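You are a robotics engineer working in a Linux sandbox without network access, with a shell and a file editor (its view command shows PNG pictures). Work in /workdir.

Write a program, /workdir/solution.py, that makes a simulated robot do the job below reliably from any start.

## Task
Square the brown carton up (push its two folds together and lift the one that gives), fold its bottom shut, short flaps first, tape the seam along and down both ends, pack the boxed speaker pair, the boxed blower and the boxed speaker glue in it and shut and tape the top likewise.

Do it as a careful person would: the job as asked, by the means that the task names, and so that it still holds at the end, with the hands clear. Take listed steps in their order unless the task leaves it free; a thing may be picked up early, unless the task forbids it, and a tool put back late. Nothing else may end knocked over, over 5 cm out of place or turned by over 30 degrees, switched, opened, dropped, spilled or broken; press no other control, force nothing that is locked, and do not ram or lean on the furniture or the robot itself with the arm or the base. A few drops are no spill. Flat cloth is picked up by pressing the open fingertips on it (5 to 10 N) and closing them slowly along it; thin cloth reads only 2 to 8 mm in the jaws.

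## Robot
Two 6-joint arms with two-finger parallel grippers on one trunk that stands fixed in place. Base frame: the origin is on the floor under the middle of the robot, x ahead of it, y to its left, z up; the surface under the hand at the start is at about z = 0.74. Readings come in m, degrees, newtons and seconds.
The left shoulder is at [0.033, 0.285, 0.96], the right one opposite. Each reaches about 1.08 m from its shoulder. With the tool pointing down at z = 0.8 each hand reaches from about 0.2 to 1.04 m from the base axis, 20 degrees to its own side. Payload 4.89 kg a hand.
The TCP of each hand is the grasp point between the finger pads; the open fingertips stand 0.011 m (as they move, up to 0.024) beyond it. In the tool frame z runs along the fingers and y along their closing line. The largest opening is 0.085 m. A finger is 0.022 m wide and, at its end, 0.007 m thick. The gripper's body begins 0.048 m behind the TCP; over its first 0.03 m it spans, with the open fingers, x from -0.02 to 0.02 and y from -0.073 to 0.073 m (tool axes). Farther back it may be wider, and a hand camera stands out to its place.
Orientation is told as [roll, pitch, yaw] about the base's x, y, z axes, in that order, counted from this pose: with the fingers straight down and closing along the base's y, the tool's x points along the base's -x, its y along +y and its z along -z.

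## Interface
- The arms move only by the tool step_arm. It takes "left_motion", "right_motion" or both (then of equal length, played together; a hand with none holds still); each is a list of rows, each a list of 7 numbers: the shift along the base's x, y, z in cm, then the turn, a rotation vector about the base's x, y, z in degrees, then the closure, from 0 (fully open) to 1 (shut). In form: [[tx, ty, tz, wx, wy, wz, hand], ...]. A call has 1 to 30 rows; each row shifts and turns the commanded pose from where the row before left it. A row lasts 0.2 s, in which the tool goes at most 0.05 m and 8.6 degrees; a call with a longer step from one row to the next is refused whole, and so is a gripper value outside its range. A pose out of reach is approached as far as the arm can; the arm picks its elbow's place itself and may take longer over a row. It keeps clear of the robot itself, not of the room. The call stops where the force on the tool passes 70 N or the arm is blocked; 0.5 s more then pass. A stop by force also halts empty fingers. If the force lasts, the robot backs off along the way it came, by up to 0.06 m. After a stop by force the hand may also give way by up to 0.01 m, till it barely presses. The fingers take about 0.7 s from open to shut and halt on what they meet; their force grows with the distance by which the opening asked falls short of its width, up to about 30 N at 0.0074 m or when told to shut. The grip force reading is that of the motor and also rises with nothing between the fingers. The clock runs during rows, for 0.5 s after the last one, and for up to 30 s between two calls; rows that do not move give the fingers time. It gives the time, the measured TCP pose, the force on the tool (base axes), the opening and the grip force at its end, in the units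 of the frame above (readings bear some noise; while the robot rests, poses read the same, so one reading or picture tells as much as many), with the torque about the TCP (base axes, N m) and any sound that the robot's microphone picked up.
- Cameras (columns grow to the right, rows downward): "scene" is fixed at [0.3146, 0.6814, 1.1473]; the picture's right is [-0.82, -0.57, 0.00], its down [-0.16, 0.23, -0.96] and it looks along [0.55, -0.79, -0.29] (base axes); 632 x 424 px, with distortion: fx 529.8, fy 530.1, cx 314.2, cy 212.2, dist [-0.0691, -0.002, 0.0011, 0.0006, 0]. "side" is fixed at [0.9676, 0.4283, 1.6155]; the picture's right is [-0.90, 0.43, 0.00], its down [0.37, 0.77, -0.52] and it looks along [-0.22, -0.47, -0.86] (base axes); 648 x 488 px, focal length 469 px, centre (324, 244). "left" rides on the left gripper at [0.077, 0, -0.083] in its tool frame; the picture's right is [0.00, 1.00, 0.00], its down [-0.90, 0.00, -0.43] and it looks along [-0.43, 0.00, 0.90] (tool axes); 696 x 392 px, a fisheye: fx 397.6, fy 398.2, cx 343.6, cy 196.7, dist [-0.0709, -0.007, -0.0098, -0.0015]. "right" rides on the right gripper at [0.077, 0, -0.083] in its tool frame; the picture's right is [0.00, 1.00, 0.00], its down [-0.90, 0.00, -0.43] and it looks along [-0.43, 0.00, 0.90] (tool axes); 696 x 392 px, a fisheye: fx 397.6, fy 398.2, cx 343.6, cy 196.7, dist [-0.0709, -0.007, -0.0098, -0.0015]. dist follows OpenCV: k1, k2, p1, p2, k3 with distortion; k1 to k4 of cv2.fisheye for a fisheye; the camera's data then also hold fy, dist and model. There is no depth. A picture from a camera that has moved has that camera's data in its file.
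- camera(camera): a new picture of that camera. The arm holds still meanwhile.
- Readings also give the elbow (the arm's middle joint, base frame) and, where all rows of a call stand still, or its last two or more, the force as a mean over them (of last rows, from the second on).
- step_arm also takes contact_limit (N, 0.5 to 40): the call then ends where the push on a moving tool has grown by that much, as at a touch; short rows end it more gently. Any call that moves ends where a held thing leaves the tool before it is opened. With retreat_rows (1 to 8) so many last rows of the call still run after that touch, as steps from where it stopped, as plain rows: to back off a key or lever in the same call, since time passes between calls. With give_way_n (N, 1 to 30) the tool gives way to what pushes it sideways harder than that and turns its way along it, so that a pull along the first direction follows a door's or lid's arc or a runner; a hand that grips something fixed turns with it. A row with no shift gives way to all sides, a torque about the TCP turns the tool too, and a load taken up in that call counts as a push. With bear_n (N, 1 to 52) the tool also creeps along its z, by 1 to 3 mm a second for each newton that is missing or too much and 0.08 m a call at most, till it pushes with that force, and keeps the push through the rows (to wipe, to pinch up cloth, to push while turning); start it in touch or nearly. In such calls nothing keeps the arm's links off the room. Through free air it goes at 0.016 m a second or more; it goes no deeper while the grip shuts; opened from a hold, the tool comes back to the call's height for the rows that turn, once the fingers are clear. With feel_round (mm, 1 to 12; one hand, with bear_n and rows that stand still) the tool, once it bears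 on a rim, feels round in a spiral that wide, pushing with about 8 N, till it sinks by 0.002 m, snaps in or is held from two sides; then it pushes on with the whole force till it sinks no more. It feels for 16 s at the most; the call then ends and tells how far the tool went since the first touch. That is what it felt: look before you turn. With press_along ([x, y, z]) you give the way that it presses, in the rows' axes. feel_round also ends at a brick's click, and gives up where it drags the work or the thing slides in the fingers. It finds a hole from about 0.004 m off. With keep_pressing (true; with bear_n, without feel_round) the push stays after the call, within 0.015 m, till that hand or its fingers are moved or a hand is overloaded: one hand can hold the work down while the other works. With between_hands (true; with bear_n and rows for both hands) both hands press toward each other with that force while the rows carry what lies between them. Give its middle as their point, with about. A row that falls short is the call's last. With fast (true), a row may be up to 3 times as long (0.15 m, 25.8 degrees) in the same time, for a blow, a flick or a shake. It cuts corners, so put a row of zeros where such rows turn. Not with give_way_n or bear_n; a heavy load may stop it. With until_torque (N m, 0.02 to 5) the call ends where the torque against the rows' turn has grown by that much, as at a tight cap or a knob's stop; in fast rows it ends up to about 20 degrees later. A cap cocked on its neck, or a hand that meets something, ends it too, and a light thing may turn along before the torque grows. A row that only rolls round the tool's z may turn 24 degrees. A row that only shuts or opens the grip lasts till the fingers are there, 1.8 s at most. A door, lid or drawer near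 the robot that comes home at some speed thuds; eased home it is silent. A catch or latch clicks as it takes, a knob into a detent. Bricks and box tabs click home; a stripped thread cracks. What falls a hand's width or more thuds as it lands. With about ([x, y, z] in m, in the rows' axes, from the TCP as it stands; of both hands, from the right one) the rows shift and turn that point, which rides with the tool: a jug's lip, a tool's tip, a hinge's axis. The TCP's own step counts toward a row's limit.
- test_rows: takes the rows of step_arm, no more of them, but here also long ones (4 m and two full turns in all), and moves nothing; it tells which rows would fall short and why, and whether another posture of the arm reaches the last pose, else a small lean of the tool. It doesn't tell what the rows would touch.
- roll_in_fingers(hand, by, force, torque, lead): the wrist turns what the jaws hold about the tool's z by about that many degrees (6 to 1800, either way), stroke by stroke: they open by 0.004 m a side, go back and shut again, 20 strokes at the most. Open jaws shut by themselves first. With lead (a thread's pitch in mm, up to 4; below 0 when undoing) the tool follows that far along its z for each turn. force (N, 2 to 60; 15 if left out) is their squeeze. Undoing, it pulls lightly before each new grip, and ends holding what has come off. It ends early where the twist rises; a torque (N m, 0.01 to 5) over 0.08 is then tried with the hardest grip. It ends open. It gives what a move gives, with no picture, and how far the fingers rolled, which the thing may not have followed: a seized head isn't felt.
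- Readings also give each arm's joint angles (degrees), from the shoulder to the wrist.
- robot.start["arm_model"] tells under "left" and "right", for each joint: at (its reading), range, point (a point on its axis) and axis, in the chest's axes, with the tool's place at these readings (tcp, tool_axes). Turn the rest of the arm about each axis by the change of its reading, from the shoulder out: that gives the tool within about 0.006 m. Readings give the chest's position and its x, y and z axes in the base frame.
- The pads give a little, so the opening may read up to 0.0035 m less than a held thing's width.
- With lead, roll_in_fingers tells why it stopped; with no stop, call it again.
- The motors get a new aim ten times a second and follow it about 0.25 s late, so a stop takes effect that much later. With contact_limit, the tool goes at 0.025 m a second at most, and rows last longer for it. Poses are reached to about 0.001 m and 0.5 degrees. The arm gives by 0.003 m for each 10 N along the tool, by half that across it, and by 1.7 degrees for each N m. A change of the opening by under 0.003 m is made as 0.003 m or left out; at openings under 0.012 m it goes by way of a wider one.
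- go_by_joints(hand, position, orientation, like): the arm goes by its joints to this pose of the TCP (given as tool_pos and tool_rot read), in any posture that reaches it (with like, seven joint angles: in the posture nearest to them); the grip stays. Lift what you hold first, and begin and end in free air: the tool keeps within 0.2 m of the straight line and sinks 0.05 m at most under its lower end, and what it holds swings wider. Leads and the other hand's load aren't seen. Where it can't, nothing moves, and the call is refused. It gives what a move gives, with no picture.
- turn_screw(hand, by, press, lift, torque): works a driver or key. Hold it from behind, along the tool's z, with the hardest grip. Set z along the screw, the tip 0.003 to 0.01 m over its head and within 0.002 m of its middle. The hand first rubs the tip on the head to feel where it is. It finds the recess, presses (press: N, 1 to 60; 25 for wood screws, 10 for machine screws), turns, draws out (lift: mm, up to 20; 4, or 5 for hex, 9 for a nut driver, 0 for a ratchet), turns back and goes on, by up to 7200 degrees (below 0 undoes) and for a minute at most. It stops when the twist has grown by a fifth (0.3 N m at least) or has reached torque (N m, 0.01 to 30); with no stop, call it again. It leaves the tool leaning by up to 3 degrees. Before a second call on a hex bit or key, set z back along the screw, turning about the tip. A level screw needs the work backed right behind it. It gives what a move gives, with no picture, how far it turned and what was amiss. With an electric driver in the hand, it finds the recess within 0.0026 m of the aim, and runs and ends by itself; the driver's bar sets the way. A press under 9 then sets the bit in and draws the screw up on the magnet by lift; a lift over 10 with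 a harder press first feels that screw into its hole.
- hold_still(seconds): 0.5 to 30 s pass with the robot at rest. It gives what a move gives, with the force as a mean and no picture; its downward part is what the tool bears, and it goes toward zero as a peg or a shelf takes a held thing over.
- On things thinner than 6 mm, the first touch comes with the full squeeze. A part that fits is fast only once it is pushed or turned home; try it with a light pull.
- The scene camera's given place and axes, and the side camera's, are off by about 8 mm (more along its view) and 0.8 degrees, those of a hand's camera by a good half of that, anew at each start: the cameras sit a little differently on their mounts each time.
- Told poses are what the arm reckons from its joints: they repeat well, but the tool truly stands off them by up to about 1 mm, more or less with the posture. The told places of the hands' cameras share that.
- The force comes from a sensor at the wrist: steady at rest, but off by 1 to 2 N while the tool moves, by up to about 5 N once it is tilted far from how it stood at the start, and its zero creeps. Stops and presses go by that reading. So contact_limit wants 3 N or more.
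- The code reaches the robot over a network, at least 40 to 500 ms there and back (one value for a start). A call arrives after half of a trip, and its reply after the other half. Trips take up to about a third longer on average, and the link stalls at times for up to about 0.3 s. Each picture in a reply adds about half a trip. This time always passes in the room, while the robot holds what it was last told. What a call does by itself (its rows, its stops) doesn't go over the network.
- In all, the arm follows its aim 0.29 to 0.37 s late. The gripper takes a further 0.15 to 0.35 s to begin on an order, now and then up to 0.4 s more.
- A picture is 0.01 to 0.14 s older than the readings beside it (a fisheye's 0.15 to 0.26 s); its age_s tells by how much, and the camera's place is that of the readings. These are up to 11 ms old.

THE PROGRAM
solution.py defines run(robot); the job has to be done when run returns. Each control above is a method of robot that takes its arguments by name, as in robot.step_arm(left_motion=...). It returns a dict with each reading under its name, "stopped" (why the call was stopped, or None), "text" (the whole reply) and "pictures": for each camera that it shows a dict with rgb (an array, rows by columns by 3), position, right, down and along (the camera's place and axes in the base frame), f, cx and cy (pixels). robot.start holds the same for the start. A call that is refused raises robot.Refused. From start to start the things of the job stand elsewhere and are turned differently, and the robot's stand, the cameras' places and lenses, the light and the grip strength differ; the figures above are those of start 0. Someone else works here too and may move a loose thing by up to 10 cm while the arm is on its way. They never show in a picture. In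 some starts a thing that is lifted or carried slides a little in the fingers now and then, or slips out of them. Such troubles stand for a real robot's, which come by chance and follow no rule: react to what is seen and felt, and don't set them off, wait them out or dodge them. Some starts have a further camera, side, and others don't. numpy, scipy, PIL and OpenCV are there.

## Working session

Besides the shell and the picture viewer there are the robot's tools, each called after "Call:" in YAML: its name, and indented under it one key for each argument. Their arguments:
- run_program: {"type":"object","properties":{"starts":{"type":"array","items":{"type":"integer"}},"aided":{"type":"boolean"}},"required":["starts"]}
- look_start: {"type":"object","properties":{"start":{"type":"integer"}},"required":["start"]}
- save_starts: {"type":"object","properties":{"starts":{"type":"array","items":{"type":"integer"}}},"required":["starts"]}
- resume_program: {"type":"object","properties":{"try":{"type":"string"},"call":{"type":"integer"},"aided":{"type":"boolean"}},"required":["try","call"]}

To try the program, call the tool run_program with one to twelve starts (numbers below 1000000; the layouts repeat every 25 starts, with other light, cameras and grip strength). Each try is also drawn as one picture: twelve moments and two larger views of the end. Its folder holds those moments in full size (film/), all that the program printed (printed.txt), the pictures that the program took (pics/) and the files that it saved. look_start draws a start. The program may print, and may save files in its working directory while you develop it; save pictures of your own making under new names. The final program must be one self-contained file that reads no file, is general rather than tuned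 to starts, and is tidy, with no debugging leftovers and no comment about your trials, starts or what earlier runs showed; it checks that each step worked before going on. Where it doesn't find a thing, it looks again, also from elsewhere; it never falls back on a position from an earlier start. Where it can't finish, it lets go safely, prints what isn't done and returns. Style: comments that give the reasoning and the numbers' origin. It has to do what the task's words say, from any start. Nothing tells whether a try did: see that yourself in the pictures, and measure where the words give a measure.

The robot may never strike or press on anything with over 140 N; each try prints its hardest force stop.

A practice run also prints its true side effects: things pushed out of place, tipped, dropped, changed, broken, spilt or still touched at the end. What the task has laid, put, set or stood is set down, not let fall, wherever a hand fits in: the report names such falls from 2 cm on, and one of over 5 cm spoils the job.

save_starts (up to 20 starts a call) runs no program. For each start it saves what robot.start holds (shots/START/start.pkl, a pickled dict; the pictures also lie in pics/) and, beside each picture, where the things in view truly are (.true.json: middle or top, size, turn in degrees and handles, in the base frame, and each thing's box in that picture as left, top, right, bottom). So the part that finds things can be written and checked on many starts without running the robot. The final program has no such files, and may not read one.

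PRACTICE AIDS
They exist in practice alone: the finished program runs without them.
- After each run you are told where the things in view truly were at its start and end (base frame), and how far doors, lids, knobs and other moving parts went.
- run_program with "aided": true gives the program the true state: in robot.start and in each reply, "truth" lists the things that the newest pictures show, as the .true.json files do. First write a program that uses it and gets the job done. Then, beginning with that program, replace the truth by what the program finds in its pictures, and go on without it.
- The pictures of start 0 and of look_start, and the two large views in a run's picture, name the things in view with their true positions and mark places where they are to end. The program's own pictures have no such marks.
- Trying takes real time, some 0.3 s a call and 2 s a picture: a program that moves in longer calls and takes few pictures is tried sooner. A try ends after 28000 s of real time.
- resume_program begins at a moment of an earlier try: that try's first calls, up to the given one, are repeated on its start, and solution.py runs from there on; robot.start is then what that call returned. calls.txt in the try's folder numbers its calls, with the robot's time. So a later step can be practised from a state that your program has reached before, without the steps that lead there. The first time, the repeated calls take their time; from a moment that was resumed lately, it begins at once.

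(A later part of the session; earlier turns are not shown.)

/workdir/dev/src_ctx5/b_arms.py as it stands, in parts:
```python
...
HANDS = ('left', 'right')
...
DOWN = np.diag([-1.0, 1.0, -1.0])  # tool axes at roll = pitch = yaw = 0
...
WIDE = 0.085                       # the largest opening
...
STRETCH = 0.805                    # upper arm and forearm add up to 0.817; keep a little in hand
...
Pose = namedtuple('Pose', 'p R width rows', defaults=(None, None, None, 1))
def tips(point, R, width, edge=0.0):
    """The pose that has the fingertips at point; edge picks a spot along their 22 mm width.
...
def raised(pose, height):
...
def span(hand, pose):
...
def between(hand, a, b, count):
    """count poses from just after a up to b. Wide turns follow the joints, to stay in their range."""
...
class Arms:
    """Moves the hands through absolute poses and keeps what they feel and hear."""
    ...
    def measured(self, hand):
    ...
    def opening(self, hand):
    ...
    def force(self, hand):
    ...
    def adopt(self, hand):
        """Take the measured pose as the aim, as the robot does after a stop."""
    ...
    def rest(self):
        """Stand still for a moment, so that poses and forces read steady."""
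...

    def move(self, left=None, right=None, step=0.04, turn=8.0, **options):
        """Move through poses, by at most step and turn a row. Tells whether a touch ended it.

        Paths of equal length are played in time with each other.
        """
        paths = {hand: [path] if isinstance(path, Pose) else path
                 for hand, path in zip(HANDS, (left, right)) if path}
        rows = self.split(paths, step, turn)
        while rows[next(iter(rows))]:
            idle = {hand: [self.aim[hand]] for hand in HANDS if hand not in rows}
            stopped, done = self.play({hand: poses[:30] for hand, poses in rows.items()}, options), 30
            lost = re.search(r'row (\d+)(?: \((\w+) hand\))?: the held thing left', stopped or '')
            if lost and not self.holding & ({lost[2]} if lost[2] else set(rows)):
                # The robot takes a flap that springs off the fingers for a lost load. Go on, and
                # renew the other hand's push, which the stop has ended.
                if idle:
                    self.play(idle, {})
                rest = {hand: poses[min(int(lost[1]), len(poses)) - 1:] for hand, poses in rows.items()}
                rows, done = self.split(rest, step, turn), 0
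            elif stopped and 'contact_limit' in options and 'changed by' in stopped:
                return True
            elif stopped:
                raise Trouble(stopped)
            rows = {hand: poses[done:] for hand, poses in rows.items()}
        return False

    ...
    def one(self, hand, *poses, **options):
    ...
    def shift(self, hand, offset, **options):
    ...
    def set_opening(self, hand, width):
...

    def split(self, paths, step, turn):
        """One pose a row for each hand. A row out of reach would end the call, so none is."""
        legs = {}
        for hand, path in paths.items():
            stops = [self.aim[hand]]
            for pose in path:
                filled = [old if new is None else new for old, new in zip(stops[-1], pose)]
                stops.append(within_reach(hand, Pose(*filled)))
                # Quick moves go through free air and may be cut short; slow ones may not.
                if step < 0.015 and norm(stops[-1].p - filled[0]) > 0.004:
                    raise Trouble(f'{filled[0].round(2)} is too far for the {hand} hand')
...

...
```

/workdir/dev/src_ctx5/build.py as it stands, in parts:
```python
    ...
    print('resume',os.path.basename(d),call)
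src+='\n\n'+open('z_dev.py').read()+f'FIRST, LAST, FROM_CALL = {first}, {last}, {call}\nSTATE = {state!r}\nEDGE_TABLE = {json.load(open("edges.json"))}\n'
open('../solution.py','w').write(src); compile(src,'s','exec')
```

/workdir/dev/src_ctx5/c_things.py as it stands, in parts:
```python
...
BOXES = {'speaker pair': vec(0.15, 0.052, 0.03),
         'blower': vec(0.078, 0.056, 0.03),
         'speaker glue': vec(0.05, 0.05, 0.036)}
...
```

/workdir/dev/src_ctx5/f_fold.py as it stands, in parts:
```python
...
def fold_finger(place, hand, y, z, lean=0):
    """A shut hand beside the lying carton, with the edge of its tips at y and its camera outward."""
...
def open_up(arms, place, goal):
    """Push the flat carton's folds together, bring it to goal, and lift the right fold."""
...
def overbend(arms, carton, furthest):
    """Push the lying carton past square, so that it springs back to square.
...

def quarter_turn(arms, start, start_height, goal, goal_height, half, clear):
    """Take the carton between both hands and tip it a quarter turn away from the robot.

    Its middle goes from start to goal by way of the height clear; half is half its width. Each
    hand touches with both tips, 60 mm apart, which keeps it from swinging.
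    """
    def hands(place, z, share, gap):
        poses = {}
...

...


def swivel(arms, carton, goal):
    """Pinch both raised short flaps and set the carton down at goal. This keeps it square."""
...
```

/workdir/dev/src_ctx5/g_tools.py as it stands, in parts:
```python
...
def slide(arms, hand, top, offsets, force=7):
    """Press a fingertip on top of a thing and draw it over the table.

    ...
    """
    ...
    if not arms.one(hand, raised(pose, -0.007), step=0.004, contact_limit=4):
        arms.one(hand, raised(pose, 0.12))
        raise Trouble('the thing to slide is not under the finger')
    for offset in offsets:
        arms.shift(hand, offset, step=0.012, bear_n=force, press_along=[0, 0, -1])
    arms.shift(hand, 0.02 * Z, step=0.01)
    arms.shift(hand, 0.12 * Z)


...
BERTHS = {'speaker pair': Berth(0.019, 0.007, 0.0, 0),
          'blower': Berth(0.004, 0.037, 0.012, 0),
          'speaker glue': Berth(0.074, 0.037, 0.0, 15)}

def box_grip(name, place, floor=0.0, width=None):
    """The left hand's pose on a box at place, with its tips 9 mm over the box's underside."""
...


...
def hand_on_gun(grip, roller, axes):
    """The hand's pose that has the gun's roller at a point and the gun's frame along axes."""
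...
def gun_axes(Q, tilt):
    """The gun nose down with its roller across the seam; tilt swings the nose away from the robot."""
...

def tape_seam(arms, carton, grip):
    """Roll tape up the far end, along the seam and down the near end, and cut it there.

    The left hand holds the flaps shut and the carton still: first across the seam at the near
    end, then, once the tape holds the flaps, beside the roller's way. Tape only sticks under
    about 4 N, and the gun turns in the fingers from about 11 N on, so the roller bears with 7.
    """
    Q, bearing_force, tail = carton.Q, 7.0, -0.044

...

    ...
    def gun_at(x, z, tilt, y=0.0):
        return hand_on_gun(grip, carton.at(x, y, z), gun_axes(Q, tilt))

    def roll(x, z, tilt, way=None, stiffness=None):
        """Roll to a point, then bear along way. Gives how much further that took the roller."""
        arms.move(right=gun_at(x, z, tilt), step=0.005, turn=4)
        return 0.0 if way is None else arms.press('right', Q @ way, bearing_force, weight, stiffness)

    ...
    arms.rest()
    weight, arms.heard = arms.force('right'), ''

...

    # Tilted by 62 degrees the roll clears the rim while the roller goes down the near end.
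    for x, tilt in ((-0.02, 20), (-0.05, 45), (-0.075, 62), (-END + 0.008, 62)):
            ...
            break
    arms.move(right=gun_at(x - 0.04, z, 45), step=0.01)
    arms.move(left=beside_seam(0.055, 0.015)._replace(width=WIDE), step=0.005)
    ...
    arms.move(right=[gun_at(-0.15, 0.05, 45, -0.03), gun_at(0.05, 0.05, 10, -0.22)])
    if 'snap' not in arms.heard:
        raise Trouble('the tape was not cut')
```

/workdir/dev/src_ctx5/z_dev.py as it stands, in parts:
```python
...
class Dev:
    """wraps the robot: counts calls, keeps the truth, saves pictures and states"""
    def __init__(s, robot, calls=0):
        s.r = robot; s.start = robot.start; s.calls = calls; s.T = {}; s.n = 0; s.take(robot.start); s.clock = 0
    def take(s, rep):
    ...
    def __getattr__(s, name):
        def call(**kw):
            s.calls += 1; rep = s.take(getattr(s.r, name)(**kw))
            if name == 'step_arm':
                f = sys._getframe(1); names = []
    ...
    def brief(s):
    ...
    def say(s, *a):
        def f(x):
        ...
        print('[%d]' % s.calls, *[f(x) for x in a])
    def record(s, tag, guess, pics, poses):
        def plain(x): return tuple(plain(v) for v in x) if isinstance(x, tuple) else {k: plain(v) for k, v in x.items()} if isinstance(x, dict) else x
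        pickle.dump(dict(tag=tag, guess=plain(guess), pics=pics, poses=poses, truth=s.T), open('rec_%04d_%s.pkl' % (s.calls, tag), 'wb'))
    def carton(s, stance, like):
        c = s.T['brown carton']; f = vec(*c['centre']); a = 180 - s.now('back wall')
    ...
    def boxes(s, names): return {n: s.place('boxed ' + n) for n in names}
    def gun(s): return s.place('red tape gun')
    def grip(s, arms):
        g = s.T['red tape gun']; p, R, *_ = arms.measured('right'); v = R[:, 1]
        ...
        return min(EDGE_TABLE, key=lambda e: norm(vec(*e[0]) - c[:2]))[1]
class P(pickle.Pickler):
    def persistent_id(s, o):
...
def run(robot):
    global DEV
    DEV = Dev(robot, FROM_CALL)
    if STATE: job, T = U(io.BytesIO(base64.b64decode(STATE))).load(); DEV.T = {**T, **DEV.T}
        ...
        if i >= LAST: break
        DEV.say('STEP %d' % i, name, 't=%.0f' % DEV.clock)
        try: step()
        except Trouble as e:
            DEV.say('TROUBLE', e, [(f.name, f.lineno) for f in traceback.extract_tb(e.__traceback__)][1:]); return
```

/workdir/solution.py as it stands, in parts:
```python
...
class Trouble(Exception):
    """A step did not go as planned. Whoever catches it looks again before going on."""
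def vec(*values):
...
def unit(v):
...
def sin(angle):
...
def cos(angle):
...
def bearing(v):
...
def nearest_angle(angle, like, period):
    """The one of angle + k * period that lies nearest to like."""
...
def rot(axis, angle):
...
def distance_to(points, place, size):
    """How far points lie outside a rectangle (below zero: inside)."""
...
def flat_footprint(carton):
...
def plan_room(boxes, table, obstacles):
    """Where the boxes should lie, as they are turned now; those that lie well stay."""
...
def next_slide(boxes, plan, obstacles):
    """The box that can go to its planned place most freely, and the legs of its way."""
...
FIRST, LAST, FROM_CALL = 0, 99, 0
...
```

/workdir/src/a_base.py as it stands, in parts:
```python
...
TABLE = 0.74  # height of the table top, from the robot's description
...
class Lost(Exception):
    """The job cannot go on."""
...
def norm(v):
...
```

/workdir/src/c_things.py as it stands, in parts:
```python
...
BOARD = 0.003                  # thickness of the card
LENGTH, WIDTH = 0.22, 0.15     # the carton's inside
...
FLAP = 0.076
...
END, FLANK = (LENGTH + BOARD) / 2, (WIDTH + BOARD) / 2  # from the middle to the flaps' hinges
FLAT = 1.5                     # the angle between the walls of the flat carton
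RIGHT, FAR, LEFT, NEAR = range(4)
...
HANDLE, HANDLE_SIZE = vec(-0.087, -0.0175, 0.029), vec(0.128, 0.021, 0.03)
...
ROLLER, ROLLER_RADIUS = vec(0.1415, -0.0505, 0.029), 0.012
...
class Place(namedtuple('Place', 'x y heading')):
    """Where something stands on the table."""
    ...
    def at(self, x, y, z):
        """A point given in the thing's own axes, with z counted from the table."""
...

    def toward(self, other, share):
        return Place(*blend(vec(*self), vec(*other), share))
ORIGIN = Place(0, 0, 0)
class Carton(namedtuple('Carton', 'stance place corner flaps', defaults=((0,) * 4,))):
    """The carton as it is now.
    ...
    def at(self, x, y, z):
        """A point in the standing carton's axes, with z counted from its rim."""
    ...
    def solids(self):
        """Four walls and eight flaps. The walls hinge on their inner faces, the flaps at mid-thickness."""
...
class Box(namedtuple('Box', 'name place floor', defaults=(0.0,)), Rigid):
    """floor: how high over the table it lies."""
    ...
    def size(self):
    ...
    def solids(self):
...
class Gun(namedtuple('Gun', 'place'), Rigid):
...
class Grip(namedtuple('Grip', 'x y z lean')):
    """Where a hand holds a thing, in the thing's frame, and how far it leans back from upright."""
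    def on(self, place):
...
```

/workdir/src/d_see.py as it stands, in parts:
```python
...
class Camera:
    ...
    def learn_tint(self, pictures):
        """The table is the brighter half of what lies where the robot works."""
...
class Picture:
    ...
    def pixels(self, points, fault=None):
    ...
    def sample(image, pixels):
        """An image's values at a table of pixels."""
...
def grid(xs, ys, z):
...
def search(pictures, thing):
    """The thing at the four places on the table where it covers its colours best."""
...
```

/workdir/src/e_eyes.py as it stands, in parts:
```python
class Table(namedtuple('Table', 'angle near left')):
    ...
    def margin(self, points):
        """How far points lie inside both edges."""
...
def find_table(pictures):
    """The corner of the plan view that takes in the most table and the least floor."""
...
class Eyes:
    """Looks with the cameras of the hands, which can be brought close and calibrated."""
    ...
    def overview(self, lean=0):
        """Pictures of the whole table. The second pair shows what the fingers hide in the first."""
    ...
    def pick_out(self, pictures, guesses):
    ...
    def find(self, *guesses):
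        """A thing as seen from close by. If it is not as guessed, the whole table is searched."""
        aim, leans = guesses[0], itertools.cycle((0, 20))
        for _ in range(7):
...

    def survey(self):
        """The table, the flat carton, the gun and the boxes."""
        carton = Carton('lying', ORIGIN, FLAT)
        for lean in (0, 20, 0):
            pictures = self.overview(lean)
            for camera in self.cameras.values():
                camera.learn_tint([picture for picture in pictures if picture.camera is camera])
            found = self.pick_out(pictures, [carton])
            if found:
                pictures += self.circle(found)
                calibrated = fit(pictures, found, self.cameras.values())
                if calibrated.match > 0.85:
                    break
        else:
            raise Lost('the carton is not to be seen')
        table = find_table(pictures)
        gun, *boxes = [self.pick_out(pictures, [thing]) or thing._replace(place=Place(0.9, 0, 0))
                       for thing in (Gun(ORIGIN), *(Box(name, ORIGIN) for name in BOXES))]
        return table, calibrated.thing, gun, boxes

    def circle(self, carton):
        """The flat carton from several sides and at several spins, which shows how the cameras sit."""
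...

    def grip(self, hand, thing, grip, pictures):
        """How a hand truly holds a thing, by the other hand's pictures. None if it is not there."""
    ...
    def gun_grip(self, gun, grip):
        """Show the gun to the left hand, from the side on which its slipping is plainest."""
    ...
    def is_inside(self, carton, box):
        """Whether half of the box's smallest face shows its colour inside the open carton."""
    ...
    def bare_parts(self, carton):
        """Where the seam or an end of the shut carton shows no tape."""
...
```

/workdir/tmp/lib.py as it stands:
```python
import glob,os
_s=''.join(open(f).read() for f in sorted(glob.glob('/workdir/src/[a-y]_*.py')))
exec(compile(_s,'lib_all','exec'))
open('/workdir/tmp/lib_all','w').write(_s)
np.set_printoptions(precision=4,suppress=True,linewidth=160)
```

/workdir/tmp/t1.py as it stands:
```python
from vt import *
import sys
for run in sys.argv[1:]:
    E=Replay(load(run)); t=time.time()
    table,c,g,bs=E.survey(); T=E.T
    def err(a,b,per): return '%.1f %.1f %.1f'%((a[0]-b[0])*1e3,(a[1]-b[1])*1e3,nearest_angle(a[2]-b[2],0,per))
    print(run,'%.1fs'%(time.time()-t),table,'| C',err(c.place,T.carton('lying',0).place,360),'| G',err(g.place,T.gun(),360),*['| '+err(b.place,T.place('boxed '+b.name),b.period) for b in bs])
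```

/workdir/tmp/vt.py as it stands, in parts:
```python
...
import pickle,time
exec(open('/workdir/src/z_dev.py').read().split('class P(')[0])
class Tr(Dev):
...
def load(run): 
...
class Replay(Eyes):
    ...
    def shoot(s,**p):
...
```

```bash
cd /workdir/tmp; cat > t2.py <<'E'
from vt import *
import sys
rows=[]
for run in sys.argv[1:]:
    recs=load(run); E=Replay(recs); P=sum([E.shoot() for _ in range(6)],[]); rgbs=[d['rgb'] for f,r in recs[:6] for d in r['pics'].values()]
    print(run,[(n,E.T.T['boxed '+n]['centre']) for n in BOXES])
    for c in E.cameras.values(): c.learn_tint([p for p in P[:4] if p.camera is c])
    pts=grid(np.arange(1.3,0.3,-0.004),np.arange(0.7,-0.7,-0.004),TABLE); floor=TINTS['floor']
    tints=np.array([p.sample(p.raw_tint,p.pixels(pts))-p.camera.table_tint for p in P])
    votes=np.where(norm(tints)<0.3,np.clip(2-4*tints@floor/(floor@floor),-1,1),0)
    ims=[np.nan_to_num(p.sample(rgb[...,::-1].astype(np.float32),p.pixels(pts))).astype(np.uint8) for p,rgb in zip(P,rgbs)]
    g=lambda a:np.dstack([np.clip(128+127*a,0,255).astype(np.uint8)]*3)
    rows.append(np.hstack([ims[0],ims[2],g(votes[0]),g(votes[2]),g(np.sign(votes.sum(0)))]))
cv2.imwrite('s.png',np.vstack(rows))
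E
python t2.py 049_start7 043_start24 048_start12 049_start0
```

```text
049_start7 [('speaker pair', [0.934, 0.086, 0.755]), ('blower', [0.823, 0.25, 0.755]), ('speaker glue', [1.086, 0.201, 0.758])]
043_start24 [('speaker pair', [0.946, -0.048, 0.755]), ('blower', [0.713, 0.082, 0.755]), ('speaker glue', [0.812, 0.091, 0.758])]
048_start12 [('speaker pair', [0.749, -0.03, 0.755]), ('blower', [0.903, 0.062, 0.755]), ('speaker glue', [0.869, -0.039, 0.758])]
049_start0 [('speaker pair', [0.91, 0.213, 0.755]), ('blower', [0.737, 0.059, 0.755]), ('speaker glue', [0.832, 0.089, 0.758])]
```

View /workdir/tmp/s.png

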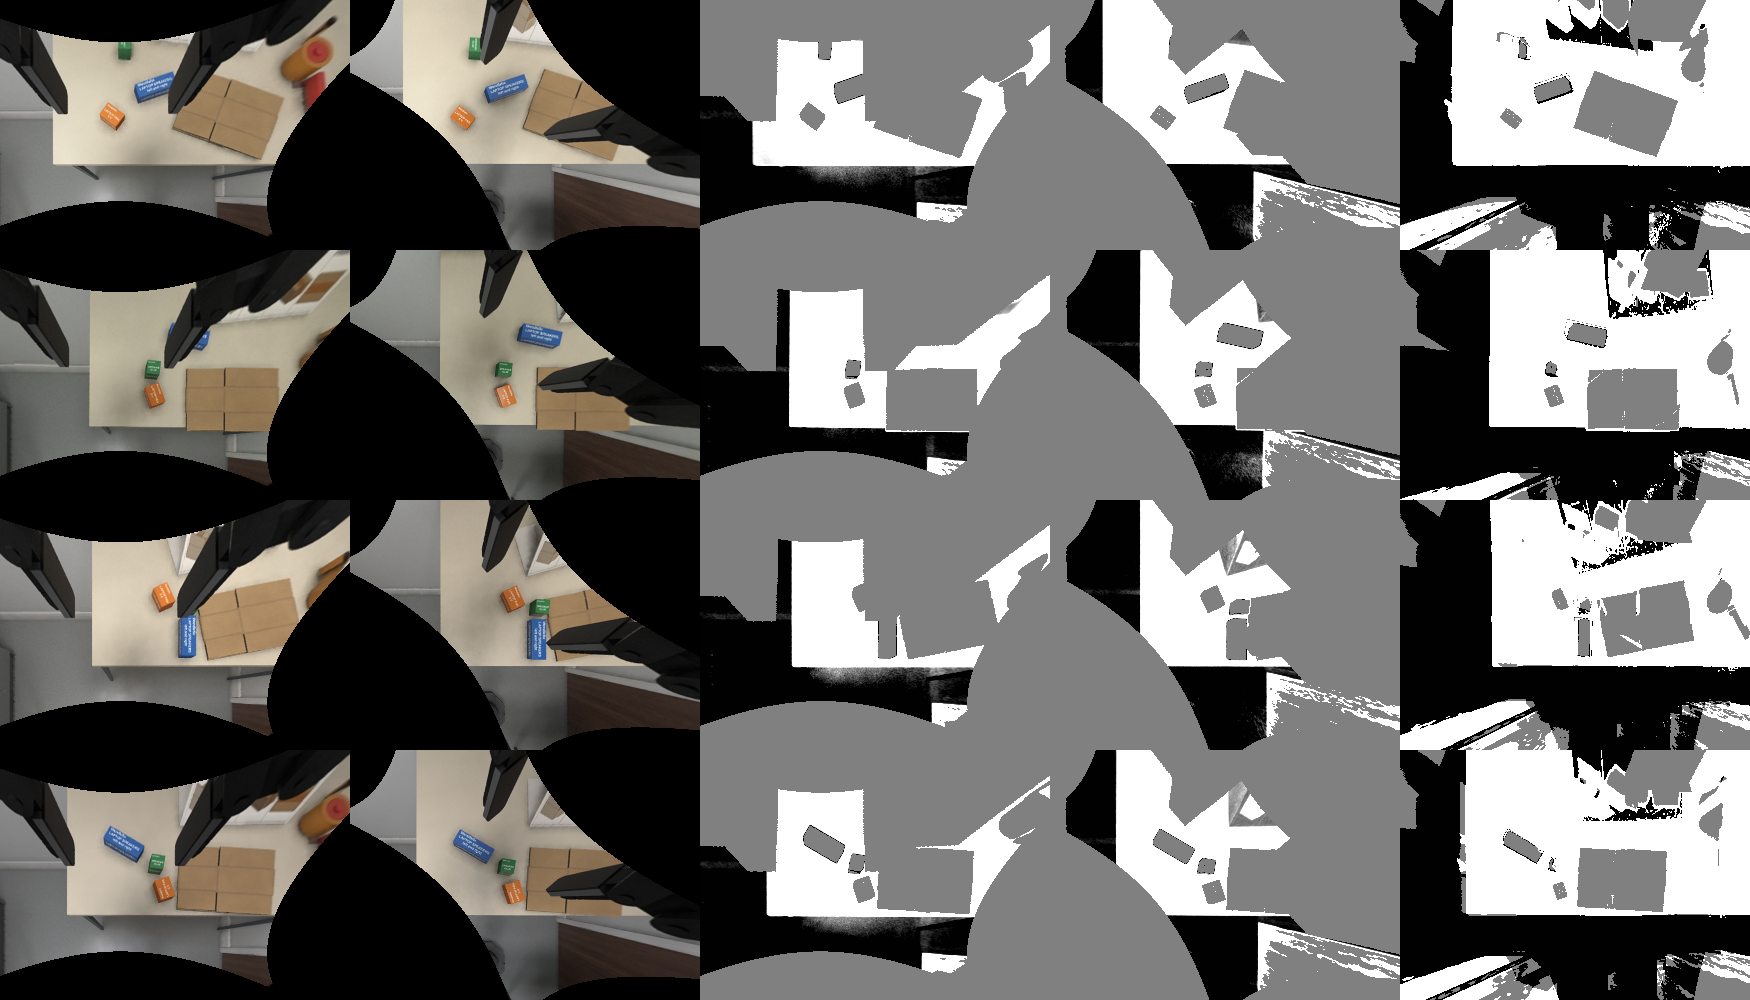

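```bash
cd /workdir; python - <<'E'
s=open('src/e_eyes.py').read()
a=s.index('    def survey(self):'); b=s.index('    def circle(')
s=s[:a]+'''    def survey(self):
        """The table, the flat carton, the gun and the boxes."""
        for lean in (0, 20, 0):
            pictures = self.overview(lean)
            for camera in self.cameras.values():
                camera.learn_tint([picture for picture in pictures if picture.camera is camera])
            carton = fit(pictures, search(pictures, Carton('lying', ORIGIN, FLAT))[0]).thing
            pictures += self.circle(carton)
            carton, match, _ = fit(pictures, carton, self.cameras.values())
            if match > 0.85:
                break
        else:
            raise Lost('the flat carton is not to be seen')
        table, self.scenery[carton.name] = find_table(pictures), carton
        gun, *boxes = [self.pick_out(pictures, [thing]) or self.find(thing)
                       for thing in (Gun(ORIGIN), *(Box(name, ORIGIN) for name in BOXES))]
        return table, carton, gun, boxes

'''+s[b:]
s=s.replace("aim, leans = guesses[0], itertools.cycle((0, 20))","aim, leans = guesses[0].place != ORIGIN and guesses[0], itertools.cycle((20, 0))")
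s=s.replace('''    def grip(self, hand, thing, grip, pictures):''','''    def grip(self, hand, thing, grip, pictures):''')
open('src/e_eyes.py','w').write(s)

s=open('src/b_arms.py').read()
s=s.replace('''    def move(self, left=None, right=None, step=0.04, turn=8.0, **options):
        """Move through poses, by at most step and turn a row. Tells whether a touch ended it.

        Paths of equal length are played in time with each other.
''','''    def move(self, left=None, right=None, step=0.04, turn=8.0, exact=True, **options):
        """Move through poses, by at most step and turn a row. Tells whether a touch ended it.

        Paths of equal length are played in time with each other. Unless exact, it will do to get
        as far as the joints allow.
''')
s=s.replace('''            elif stopped:
                raise Trouble(stopped)''','''            elif stopped and not exact and not self.reading['stopped']:
                return False
            elif stopped:
                raise Trouble(stopped)''')
s=s.replace('''    def split(self, paths''','''    def withdraw(self):
        """Let go of what is pinched but not carried, back out along the fingers and rise."""
        for hand in HANDS:
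            self.adopt(hand)
        empty = [hand for hand in HANDS if hand not in self.holding]
        if empty:
            self.move(**{hand: Pose(width=min(WIDE, self.opening(hand) + 0.012), rows=5) for hand in empty})
        paths = {}
        for hand, (p, R, *_) in self.aim.items():
            out = p - (0.04 * R[:, 2] if hand in empty else 0)
            paths[hand] = [Pose(out), Pose(vec(*out[:2], max(out[2], TABLE + 0.3)))]
        self.move(**paths, step=0.02, exact=False)

    def split(self, paths''')
open('src/b_arms.py','w').write(s)

s=open('src/f_fold.py').read()
s=s.replace('''def quarter_turn(arms, start, start_height, goal, goal_height, half, clear):
    """Take the carton between both hands and tip it a quarter turn away from the robot.

    Its middle goes from start to goal by way of the height clear; half is half its width. Each
    hand touches with both tips, 60 mm apart, which keeps it from swinging.
    """
''','''def quarter_turn(arms, carton, goal, goal_height, clear):
    """Take the carton between both hands and tip it a quarter turn away from the robot.

    Its middle goes to goal by way of the height clear. Each hand touches with both tips, 60 mm
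    apart, which keeps it from swinging.
    """
    start, start_height, half = carton.place, carton.waist, FLANK + BOARD / 2
    if carton.stance == 'lying':
        start = Place(*start.at(0, -LENGTH / 2 - WIDTH / 2 * cos(carton.corner), 0)[:2], start.heading)
        half = END + BOARD / 2

''')
open('src/f_fold.py','w').write(s)

s=open('src/g_tools.py').read()
a=s.index('def box_grip('); b=s.index('def tape_seam(')
s=s[:a]+'''def box_grip(box):
    """The left hand's grip on a box, with its tips 9 mm over the box's underside."""
    berth = BERTHS[box.name]
    tip = vec(berth.offset, 0, 0.009 + 0.011 * sin(berth.lean))
    return Grip(*tips(tip, rot(Y, -berth.lean) @ DOWN, box.size[1]).p, berth.lean)


def pick_box(arms, box):
    width = box.size[1]
    grip = box_grip(box).on(box.place)._replace(width=width + 0.018)
    arms.move(left=[raised(grip, 0.15), raised(grip, 0.04)])
    if arms.move(left=grip, step=0.005, contact_limit=5):
        raise Trouble(f'a finger came down on something at the {box.name}')
    arms.set_opening('left', 0.0)
    if abs(arms.opening('left') - width + 0.001) > 0.004:
        raise Trouble(f'the {box.name} is not between the fingers')
    arms.holding.add('left')
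    arms.shift('left', 0.05 * Z, step=0.02)


def carry(arms, hand, pose):
    """Rise to the height of a pose before going over to it, and only then come down."""
    here = arms.aim[hand].p
    high = max(here[2], pose.p[2])
    arms.one(hand, Pose(vec(*here[:2], high)), pose._replace(p=vec(*pose.p[:2], high)), pose)


def set_down(arms, hand, pose, below, highest=np.inf):
    """Lower what a hand holds until it rests, at most below under pose, and let go of it."""
    arms.one(hand, raised(pose, -below), step=0.005, contact_limit=5)
    if arms.aim[hand].p[2] - pose.p[2] > highest:
        raise Trouble('what was being set down met something on the way')
    arms.holding.discard(hand)
    arms.set_opening(hand, arms.opening(hand) + 0.012)
    arms.shift(hand, -0.04 * arms.aim[hand].R[:, 2], step=0.01)


def put_back(arms, hand, grip, place):
    """Lay what a hand holds on the table."""
    pose = grip.on(place)
    carry(arms, hand, raised(pose, 0.17))
    arms.one(hand, raised(pose, 0.04), step=0.03)
    set_down(arms, hand, pose, 0.012)
    arms.shift(hand, 0.14 * Z)


# ---------------------------------------------------------------------------------------------
# Handling the tape gun
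# ---------------------------------------------------------------------------------------------

# The gun's weight turns it nose down between the pads until the handle's end rests against the
# palm, at a lean of about 35 degrees. Taken like that from the first, it has nowhere to sag to.
GUN_GRIP = Grip(-0.054, HANDLE[1], HANDLE[2] - 0.001, 33)


def take_gun(arms, gun):
    grip = GUN_GRIP.on(gun.place)._replace(width=0.048)
    over = grip._replace(p=grip.p - 0.05 * grip.R[:, 2])
    arms.move(right=[raised(over, 0.12), over])
    if arms.move(right=grip, step=0.005, contact_limit=6):
        raise Trouble('a finger came down on the gun')
    arms.set_opening('right', 0.0)
    if not 0.017 < arms.opening('right') < 0.027:
        raise Trouble("the gun's handle is not between the fingers")
    arms.holding.add('right')
    arms.shift('right', 0.03 * Z, step=0.005)
    arms.shift('right', 0.17 * Z, step=0.02)


'''+s[b:]
s=s.replace('''        return hand_on_gun(grip, carton.at(x, y, z), gun_axes(Q, tilt))

    def roll(x, z, tilt, way=None, stiffness=None):''','''        """The roller at a point and across the seam, the nose down and swung outward by tilt."""
        axes = Q @ rot(Y, -tilt) @ np.column_stack([-Z, X, -Y])
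        return Pose(carton.at(x, y, z) + axes @ (grip[:3] - ROLLER), axes @ grip.on(ORIGIN).R)

    def roll(x, z, tilt, way=None, stiffness=None, force=7):''')
s=s.replace("Q @ way, bearing_force, weight","Q @ way, force, weight").replace("Q, bearing_force, tail = carton.Q, 7.0, -0.044","Q, tail = carton.Q, -0.044")
s=s.replace("Tape only sticks under\n    about 4 N, and the gun turns in the fingers from about 11 N on, so the roller bears with 7.","Tape takes about 4 N to\n    stick, and the gun turns in the fingers from about 11 N on, so the roller bears with 7.")
s=s.replace("weight, arms.heard = arms.force('right'), ''","weight = arms.force('right')")
a=s.index('    # Tilted by 62'); b=s.index("    arms.move(right=gun_at(x - 0.04, z, 45)")
s=s[:a]+'''    # Tilted by 70 degrees the roll clears the rim while the roller goes down the near end, and
    # the wall's push has little leverage to prise the fingers apart.
    for x, tilt in ((-0.02, 20), (-0.05, 45), (-0.075, 62), (-END + 0.008, 70)):
        z -= roll(x, z, tilt, -Z, 3000)
    x = -END - BOARD / 2 - ROLLER_RADIUS
    roll(x + 0.006, z - 0.001, 70)
    roll(x - 0.001, z - 0.006, 70)
    roll(x - 0.004, -0.004, 70)
    arms.rest()
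    weight = arms.force('right')  # the sensor's zero has changed with the tilt
    for z in np.linspace(-0.008, tail, 4):
        x += roll(x, z, 70, X, 1200, 6.5)

    # Tilting back brings the blade onto the tape.
    arms.heard = ''
    for tilt in (48, 44, 41, 38, 35, 32):
        roll(x - 0.005, z, tilt)
        if 'snap' in arms.heard:
            break
'''+s[b:]
s=s.replace('''    if 'snap' not in arms.heard:
        raise Trouble('the tape was not cut')
''','''    if 'snap' not in arms.heard:
        raise Trouble('the tape was not heard to part')
''')
open('src/g_tools.py','w').write(s)
E
cat > src/i_job.py <<'E'
# ---------------------------------------------------------------------------------------------
# The job. Every step looks, acts and looks again, until a look shows that it is done.
# ---------------------------------------------------------------------------------------------

TRIES = 4


def short_flaps_in(carton):
    return min(carton.flaps[FAR], carton.flaps[NEAR]) > 30


def long_flaps_in(carton):
    return min(carton.flaps[LEFT], carton.flaps[RIGHT]) > 30


class Job:
    def __init__(self, robot):
        self.arms = Arms(robot)
        self.eyes = Eyes(self.arms)
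        self.table = self.bench = self.carton = self.gun = None
        self.boxes = {}  # those still on the table, by name

    def steps(self):
        return [('look the table over', self.survey),
                ('make room', self.make_room),
                ('square the carton up', self.square),
                ('stand it on its head', self.upend),
                ("fold the bottom's short flaps", self.fold_short),
                ("fold the bottom's long flaps", self.fold_long),
                ('tape the bottom', self.tape),
                ('turn the carton over', self.turn_over),
                ('pack the boxes', self.pack),
                ("fold the top's short flaps", self.fold_short),
                ("fold the top's long flaps", self.fold_long),
                ('tape the top', self.tape)]

    def attempt(self, action, *arguments):
        """Do something; after trouble, get the hands clear. Tells whether it went through."""
        try:
            action(*arguments)
            return True
        except Trouble as trouble:
            print(f'Trouble: {trouble}')
            self.arms.withdraw()
            return False

    def look(self):
        self.carton = self.eyes.find(self.carton)

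    def work(self, action, **outcome):
        """Act on the carton, and see whether it has the outcome, is as it was, or is in between."""
        guesses = [self.carton._replace(**outcome), self.carton]
        went_through = self.attempt(action, self.arms, self.carton)
        self.carton = self.eyes.find(*guesses if went_through else reversed(guesses))
        return went_through

    def until(self, done):
        """Count tries for as long as the carton is not as wanted."""
        for count in itertools.count():
            if done(self.carton):
                return
            if count == TRIES:
                raise Lost('the carton does not do as it should')
            yield count

    def survey(self):
        self.table, self.carton, self.gun, boxes = self.eyes.survey()
        self.boxes = {box.name: box for box in boxes}
        # The carton is worked on as near as the table and the gun hand allow. Turned by
        # -22 degrees, both ends of its seam are within that hand's range.
        x = next(x for x in np.arange(0.7, 1.3, 0.005) if self.table.margin(vec(x, -0.06)) > 0.095)
        self.bench = Place(x, -0.06, -22)

    def make_room(self):
        obstacles = [flat_footprint(self.carton)]
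        for _ in range(2 * TRIES):
            self.boxes = {name: self.eyes.find(box) for name, box in self.boxes.items()}
            places = {name: box.place for name, box in self.boxes.items()}
            move = next_slide(places, plan_room(places, self.table, obstacles), obstacles)
            if not move:
                return
            name, legs = move
            box = self.boxes[name]
            if self.attempt(slide, self.arms, 'left', box.place.at(0, 0, box.size[2]), legs):
                self.boxes[name] = box._replace(place=box.place.moved(sum(legs)))

    def square(self):
        gun = np.vstack(self.gun.solids())[:, :2]
        goal = Place(self.bench.x, max(-0.05, gun[:, 1].max() + 0.055 + LENGTH + WIDTH), 0)
        self.look()
        for _ in self.until(lambda carton: carton.corner > 20):
            place = self.carton.place
            folds = {'left': fold_finger(place, 'left', 0.01, 0.05),
                     'right': fold_finger(place, 'right', -LENGTH - WIDTH - 0.01, 0.05)}
            if (distance_to(gun, *flat_footprint(self.carton)).min() < 0.05
                    or any(span(hand, folds[hand]) > STRETCH - 0.005 for hand in HANDS)):
                # Pushed at its middle, it slides without turning.
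                middle = vec(0, -(LENGTH + WIDTH) / 2, 0.008)
                way = goal.at(*middle) - place.at(*middle)
                self.work(lambda arms, _: slide(arms, 'right', place.at(*middle), [way]), place=place.moved(way))
            self.work(lambda arms, carton: open_up(arms, carton.place, goal), place=goal, corner=41)
        for _ in self.until(lambda carton: carton.corner > 76):
            self.work(lambda arms, carton: overbend(arms, carton, 137), corner=82)

    def upend(self):
        goal = self.bench._replace(heading=10)
        upended = Carton('upended', goal._replace(heading=goal.heading - 90), 90)
        for _ in self.until(lambda carton: carton.stance == 'upended'):
            self.work(lambda arms, carton: quarter_turn(arms, carton, goal, upended.waist, 0.17), **upended._asdict())
        for _ in self.until(self.at_bench):
            self.work(lambda arms, carton: swivel(arms, carton, self.bench), place=self.bench)

    def at_bench(self, carton):
        return norm(vec(*carton.place[:2]) - self.bench[:2]) < 0.025 and abs(carton.place.heading - self.bench.heading) < 8

    def fold_short(self):
        for _ in self.until(short_flaps_in):
            self.work(bend_short_flaps, flaps=(0, 50, 0, 50))

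    def fold_long(self):
        for _ in self.until(long_flaps_in):
            # The outline does not show how far the near flap lies in; the long flaps will tell.
            if self.work(crease_near_flap, flaps=(*self.carton.flaps[:NEAR], 90)):
                self.work(fold_long_flaps, flaps=(51, 88, 51, 90))

    def tape(self):
        for _ in range(TRIES):
            self.gun = self.eyes.find(self.gun)
            if not self.attempt(take_gun, self.arms, self.gun):
                continue
            grip = self.eyes.gun_grip(self.gun, GUN_GRIP)
            if not grip:
                raise Lost('the gun is not to be seen in the hand')
            self.look()
            self.attempt(tape_seam, self.arms, self.carton, grip)
            grip = self.eyes.gun_grip(self.gun, grip)
            if not grip:
                raise Lost('the gun is not to be seen in the hand')
            put_back(self.arms, 'right', grip, self.gun.place)
            self.carton = self.eyes.find(self.carton._replace(flaps=(90,) * 4), self.carton)
            bare = self.eyes.bare_parts(self.carton)
            if not bare:
                return
            raise Lost(f'no tape on {bare}')
        raise Lost('the tape does not go on')

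    def turn_over(self):
        tipped = self.carton._replace(stance='tipped', place=self.bench._replace(heading=-10))
        for _ in self.until(lambda carton: carton.stance == 'tipped'):
            self.work(lambda arms, carton: quarter_turn(arms, carton, tipped.place, tipped.waist, 0.18), **tipped._asdict())
        upright = Carton('upright', self.bench, 180 - self.carton.corner)
        for _ in self.until(lambda carton: carton.stance == 'upright'):
            self.work(lambda arms, carton: quarter_turn(arms, carton, self.bench, upright.waist, 0.15), **upright._asdict())
        for _ in self.until(self.at_bench):
            self.work(lambda arms, carton: swivel(arms, carton, self.bench), place=self.bench)

    def pack(self):
        for name in BOXES:
            for _ in range(TRIES):
                box = self.eyes.find(self.boxes[name])
                heading = nearest_angle(box.place.heading, self.bench.heading, box.period)
                box = self.boxes[name] = box._replace(place=box.place._replace(heading=heading))
                self.attempt(self.stow, box)
                if 'left' in self.arms.holding:
                    put_back(self.arms, 'left', box_grip(box), box.place)
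                self.look()
                if self.eyes.is_inside(self.carton, box):
                    break
            else:
                raise Lost(f'the {name} does not go in')
        self.look()

    def stow(self, box):
        """Pick a box up, carry it over the raised flaps and set it down in its berth."""
        berth, carton, planned = BERTHS[box.name], self.carton, box_grip(box)
        place = carton.place.moved(berth.x * carton.Q @ X)
        clear = carton.rim + FLAP + 0.018
        pick_box(self.arms, box)
        carry(self.arms, 'left', raised(planned.on(place), clear))
        grip = self.eyes.box_grip(box, planned)
        if not grip or norm(vec(*grip[:3]) - planned[:3]) > 0.01 or abs(grip.lean - planned.lean) > 10:
            raise Trouble(f'the {box.name} has slipped in the fingers')
        set_down(self.arms, 'left', raised(planned.on(place), berth.floor), berth.floor + 0.004, 0.012)
        self.arms.move(left=raised(planned.on(place), clear + 0.01), step=0.025)


def run(robot):
    job = Job(robot)
    for name, step in job.steps():
        step()
E
python - <<'E'
s=open('/workdir/src/c_things.py').read()
s=s.replace('''    def toward(self, other, share):''','''    def moved(self, offset):
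        return Place(self.x + offset[0], self.y + offset[1], self.heading)

    def toward(self, other, share):''')
open('/workdir/src/c_things.py','w').write(s)
s=open('/workdir/src/g_tools.py').read()
s=s.replace("""    for offset in offsets:
        arms.shift(hand, offset, step=0.012, bear_n=force, press_along=[0, 0, -1])""","""    for offset in offsets:
        if norm(offset) > 0.001:
            arms.shift(hand, offset, step=0.012, bear_n=force, press_along=[0, 0, -1])""")
s=s.replace("""        arms.one(hand, raised(pose, 0.12))
        raise Trouble('the thing to slide""","""        raise Trouble('the thing to slide""")
open('/workdir/src/g_tools.py','w').write(s)
s=open('/workdir/src/z_dev.py').read()
a=s.index('    def record('); b=s.index('    def carton(')
s=s[:a]+'''    def record(s, tag, pics, poses):
        pickle.dump(dict(tag=tag, pics=pics, poses=poses, truth=s.T), open('rec_%04d_%s.pkl' % (s.calls, tag), 'wb'))
'''+s[b:]
a=s.index('    def grip(s'); b=s.index('class P(')
s=s[:a]+'''    def grip(s, p, R):
        g = s.T['red tape gun']; v = R[:, 1]
        d = vec(*g['centre']) - vec(*g['handles'][0]); u = unit(d - v * (d @ v))
        G = np.column_stack([u, v, np.cross(u, v)]); pl = G.T @ (p - vec(*g['centre'])); Rl = G.T @ R
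        return Grip(pl[0], pl[1], pl[2] + 0.029, bearing((-Rl[2, 2], Rl[0, 2])))
    def judge(s, t):
        try:
            if isinstance(t, Carton):
                if t.stance == 'tipped': return ''
                tr = s.carton(t.stance, t.place.heading); p = tr.place; extra = [] if abs(tr.corner - t.corner) < 2.5 and (t.stance == 'lying' or all(abs(a - b) < 15 for a, b in zip(tr.flaps[:3], t.flaps))) else ['STATE', tr.corner, tr.flaps]
            else: p = s.gun() if isinstance(t, Gun) else s.place('boxed ' + t.name); extra = []
        except KeyError: return ''
        e = vec(t.place.x - p.x, t.place.y - p.y, nearest_angle(t.place.heading - p.heading, 0, t.period)) * (1e3, 1e3, 1)
        return ['OFF', e, *extra] if norm(e[:2]) > 3.5 or abs(e[2]) > 2.5 or extra else ''
def hook():
    shoot, find, survey, grip, attempt, bare = Eyes.shoot, Eyes.find, Eyes.survey, Eyes.grip, Job.attempt, Eyes.bare_parts
    def shoot2(self, **poses):
        DEV.shots = {}; out = shoot(self, **poses)
        if RECORD: DEV.record(sys._getframe(1).f_code.co_name, DEV.shots, {h: tuple(self.arms.measured(h)) for h in HANDS})
        return out
    def find2(self, *guesses):
        n = DEV.calls; t = find(self, *guesses); j = DEV.judge(t); g = guesses[0]
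        moved = norm(vec(*t.place[:2]) - g.place[:2]) > 0.02 or abs(nearest_angle(t.place.heading - g.place.heading, 0, t.period)) > 10
        if j or moved or DEV.calls - n > 5: DEV.say('find', t.name, t, 'calls', DEV.calls - n, *(['GUESS', g.place] if moved else []), *j)
        return t
    def survey2(self):
        table, c, g, bs = out = survey(self)
        DEV.say('table', table, 'C', c.place, 'G', g.place, *[x for t in (c, g, *bs) if DEV.judge(t) for x in (t.name, *DEV.judge(t))])
        return out
    def grip2(self, hand, thing, g, pictures):
        out = grip(self, hand, thing, g, pictures)
        if not out or norm(vec(*out[:3]) - g[:3]) > 0.004 or abs(out.lean - g.lean) > 4:
            DEV.say('grip', thing.name, out, 'was', g, *(['true', DEV.grip(*self.arms.measured(hand)[:2])] if hand == 'right' and 'red tape gun' in DEV.T else []))
        return out
    def attempt2(self, action, *a):
        def act(*a):
            try: action(*a)
            except Trouble as e:
                DEV.say('at', *['%s:%d' % (f.name, f.lineno) for f in traceback.extract_tb(e.__traceback__)][1:4], DEV.brief()); raise
        return attempt(self, act, *a)
    Eyes.shoot, Eyes.find, Eyes.survey, Eyes.grip, Job.attempt = shoot2, find2, survey2, grip2, attempt2
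RECORD = True
'''+s[b:]
s=s.replace("            if name == 'step_arm':","            if name == 'camera': s.shots[kw['camera']] = rep['pictures'][kw['camera']]\n            if name == 'step_arm':")
s=s.replace("s.n = 0;","s.n = 0; s.shots = {};")
s=s.replace("    DEV = Dev(robot, FROM_CALL)","    DEV = Dev(robot, FROM_CALL); hook(); marks = []")
s=s.replace("""        DEV.say('STEP %d' % i, name, 't=%.0f' % DEV.clock)
        try: step()
        except Trouble as e:
            DEV.say('TROUBLE', e, [(f.name, f.lineno) for f in traceback.extract_tb(e.__traceback__)][1:]); return""","""        marks.append('%d@%d' % (i, DEV.calls))
        try: step()
        except (Trouble, Lost) as e:
            DEV.say('FAILED', e, ['%s:%d' % (f.name, f.lineno) for f in traceback.extract_tb(e.__traceback__)][1:]); break
    else: marks.append('DONE')
    DEV.say(*marks, 't=%.0f' % DEV.clock, DEV.brief())""")
open('/workdir/src/z_dev.py','w').write(s)
s=open('/workdir/src/build.py').read()
s=s.replace("""\\nEDGE_TABLE = {json.load(open("edges.json"))}""","")
open('/workdir/src/build.py','w').write(s)
E
cd tmp; python t1.py 049_start7 043_start24 049_start3 048_start12 049_start0; cd ..; python src/build.py; python -m pyflakes solution.py 2>/dev/null | head
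```

```text
049_start7 10.0s Table(angle=-2, near=np.float64(0.6500000000000017), left=np.float64(0.5200000000000016)) | C 1.5 -1.0 -0.2 | G 0.1 0.8 0.2 | 0.9 -1.1 -0.4 | 1.0 -0.7 0.2 | 1.0 -0.0 2.5
043_start24 9.5s Table(angle=0, near=np.float64(0.6000000000000016), left=np.float64(0.3400000000000014)) | C 0.4 -0.6 -0.1 | G -0.1 -0.0 0.1 | 0.3 -0.7 -0.2 | 1.3 -0.4 0.6 | 1.6 -1.2 0.4
049_start3 9.7s Table(angle=0, near=np.float64(0.6000000000000016), left=np.float64(0.3400000000000014)) | C 1.3 -0.2 0.0 | G 1.3 1.6 0.1 | 0.1 0.5 0.6 | 0.5 0.1 0.0 | 0.8 -0.0 1.0
048_start12 9.6s Table(angle=0, near=np.float64(0.6400000000000017), left=np.float64(0.3400000000000014)) | C -0.2 0.5 -0.3 | G -1.5 2.4 0.8 | -1.2 0.3 -0.2 | -1.7 -0.3 0.5 | -0.9 0.6 1.2
049_start0 9.3s Table(angle=0, near=np.float64(0.6400000000000017), left=np.float64(0.4400000000000015)) | C -0.2 -0.3 0.3 | G 1.2 0.7 0.6 | 0.3 -0.9 -0.4 | -0.4 0.3 0.3 | -0.0 -0.8 -0.3
```

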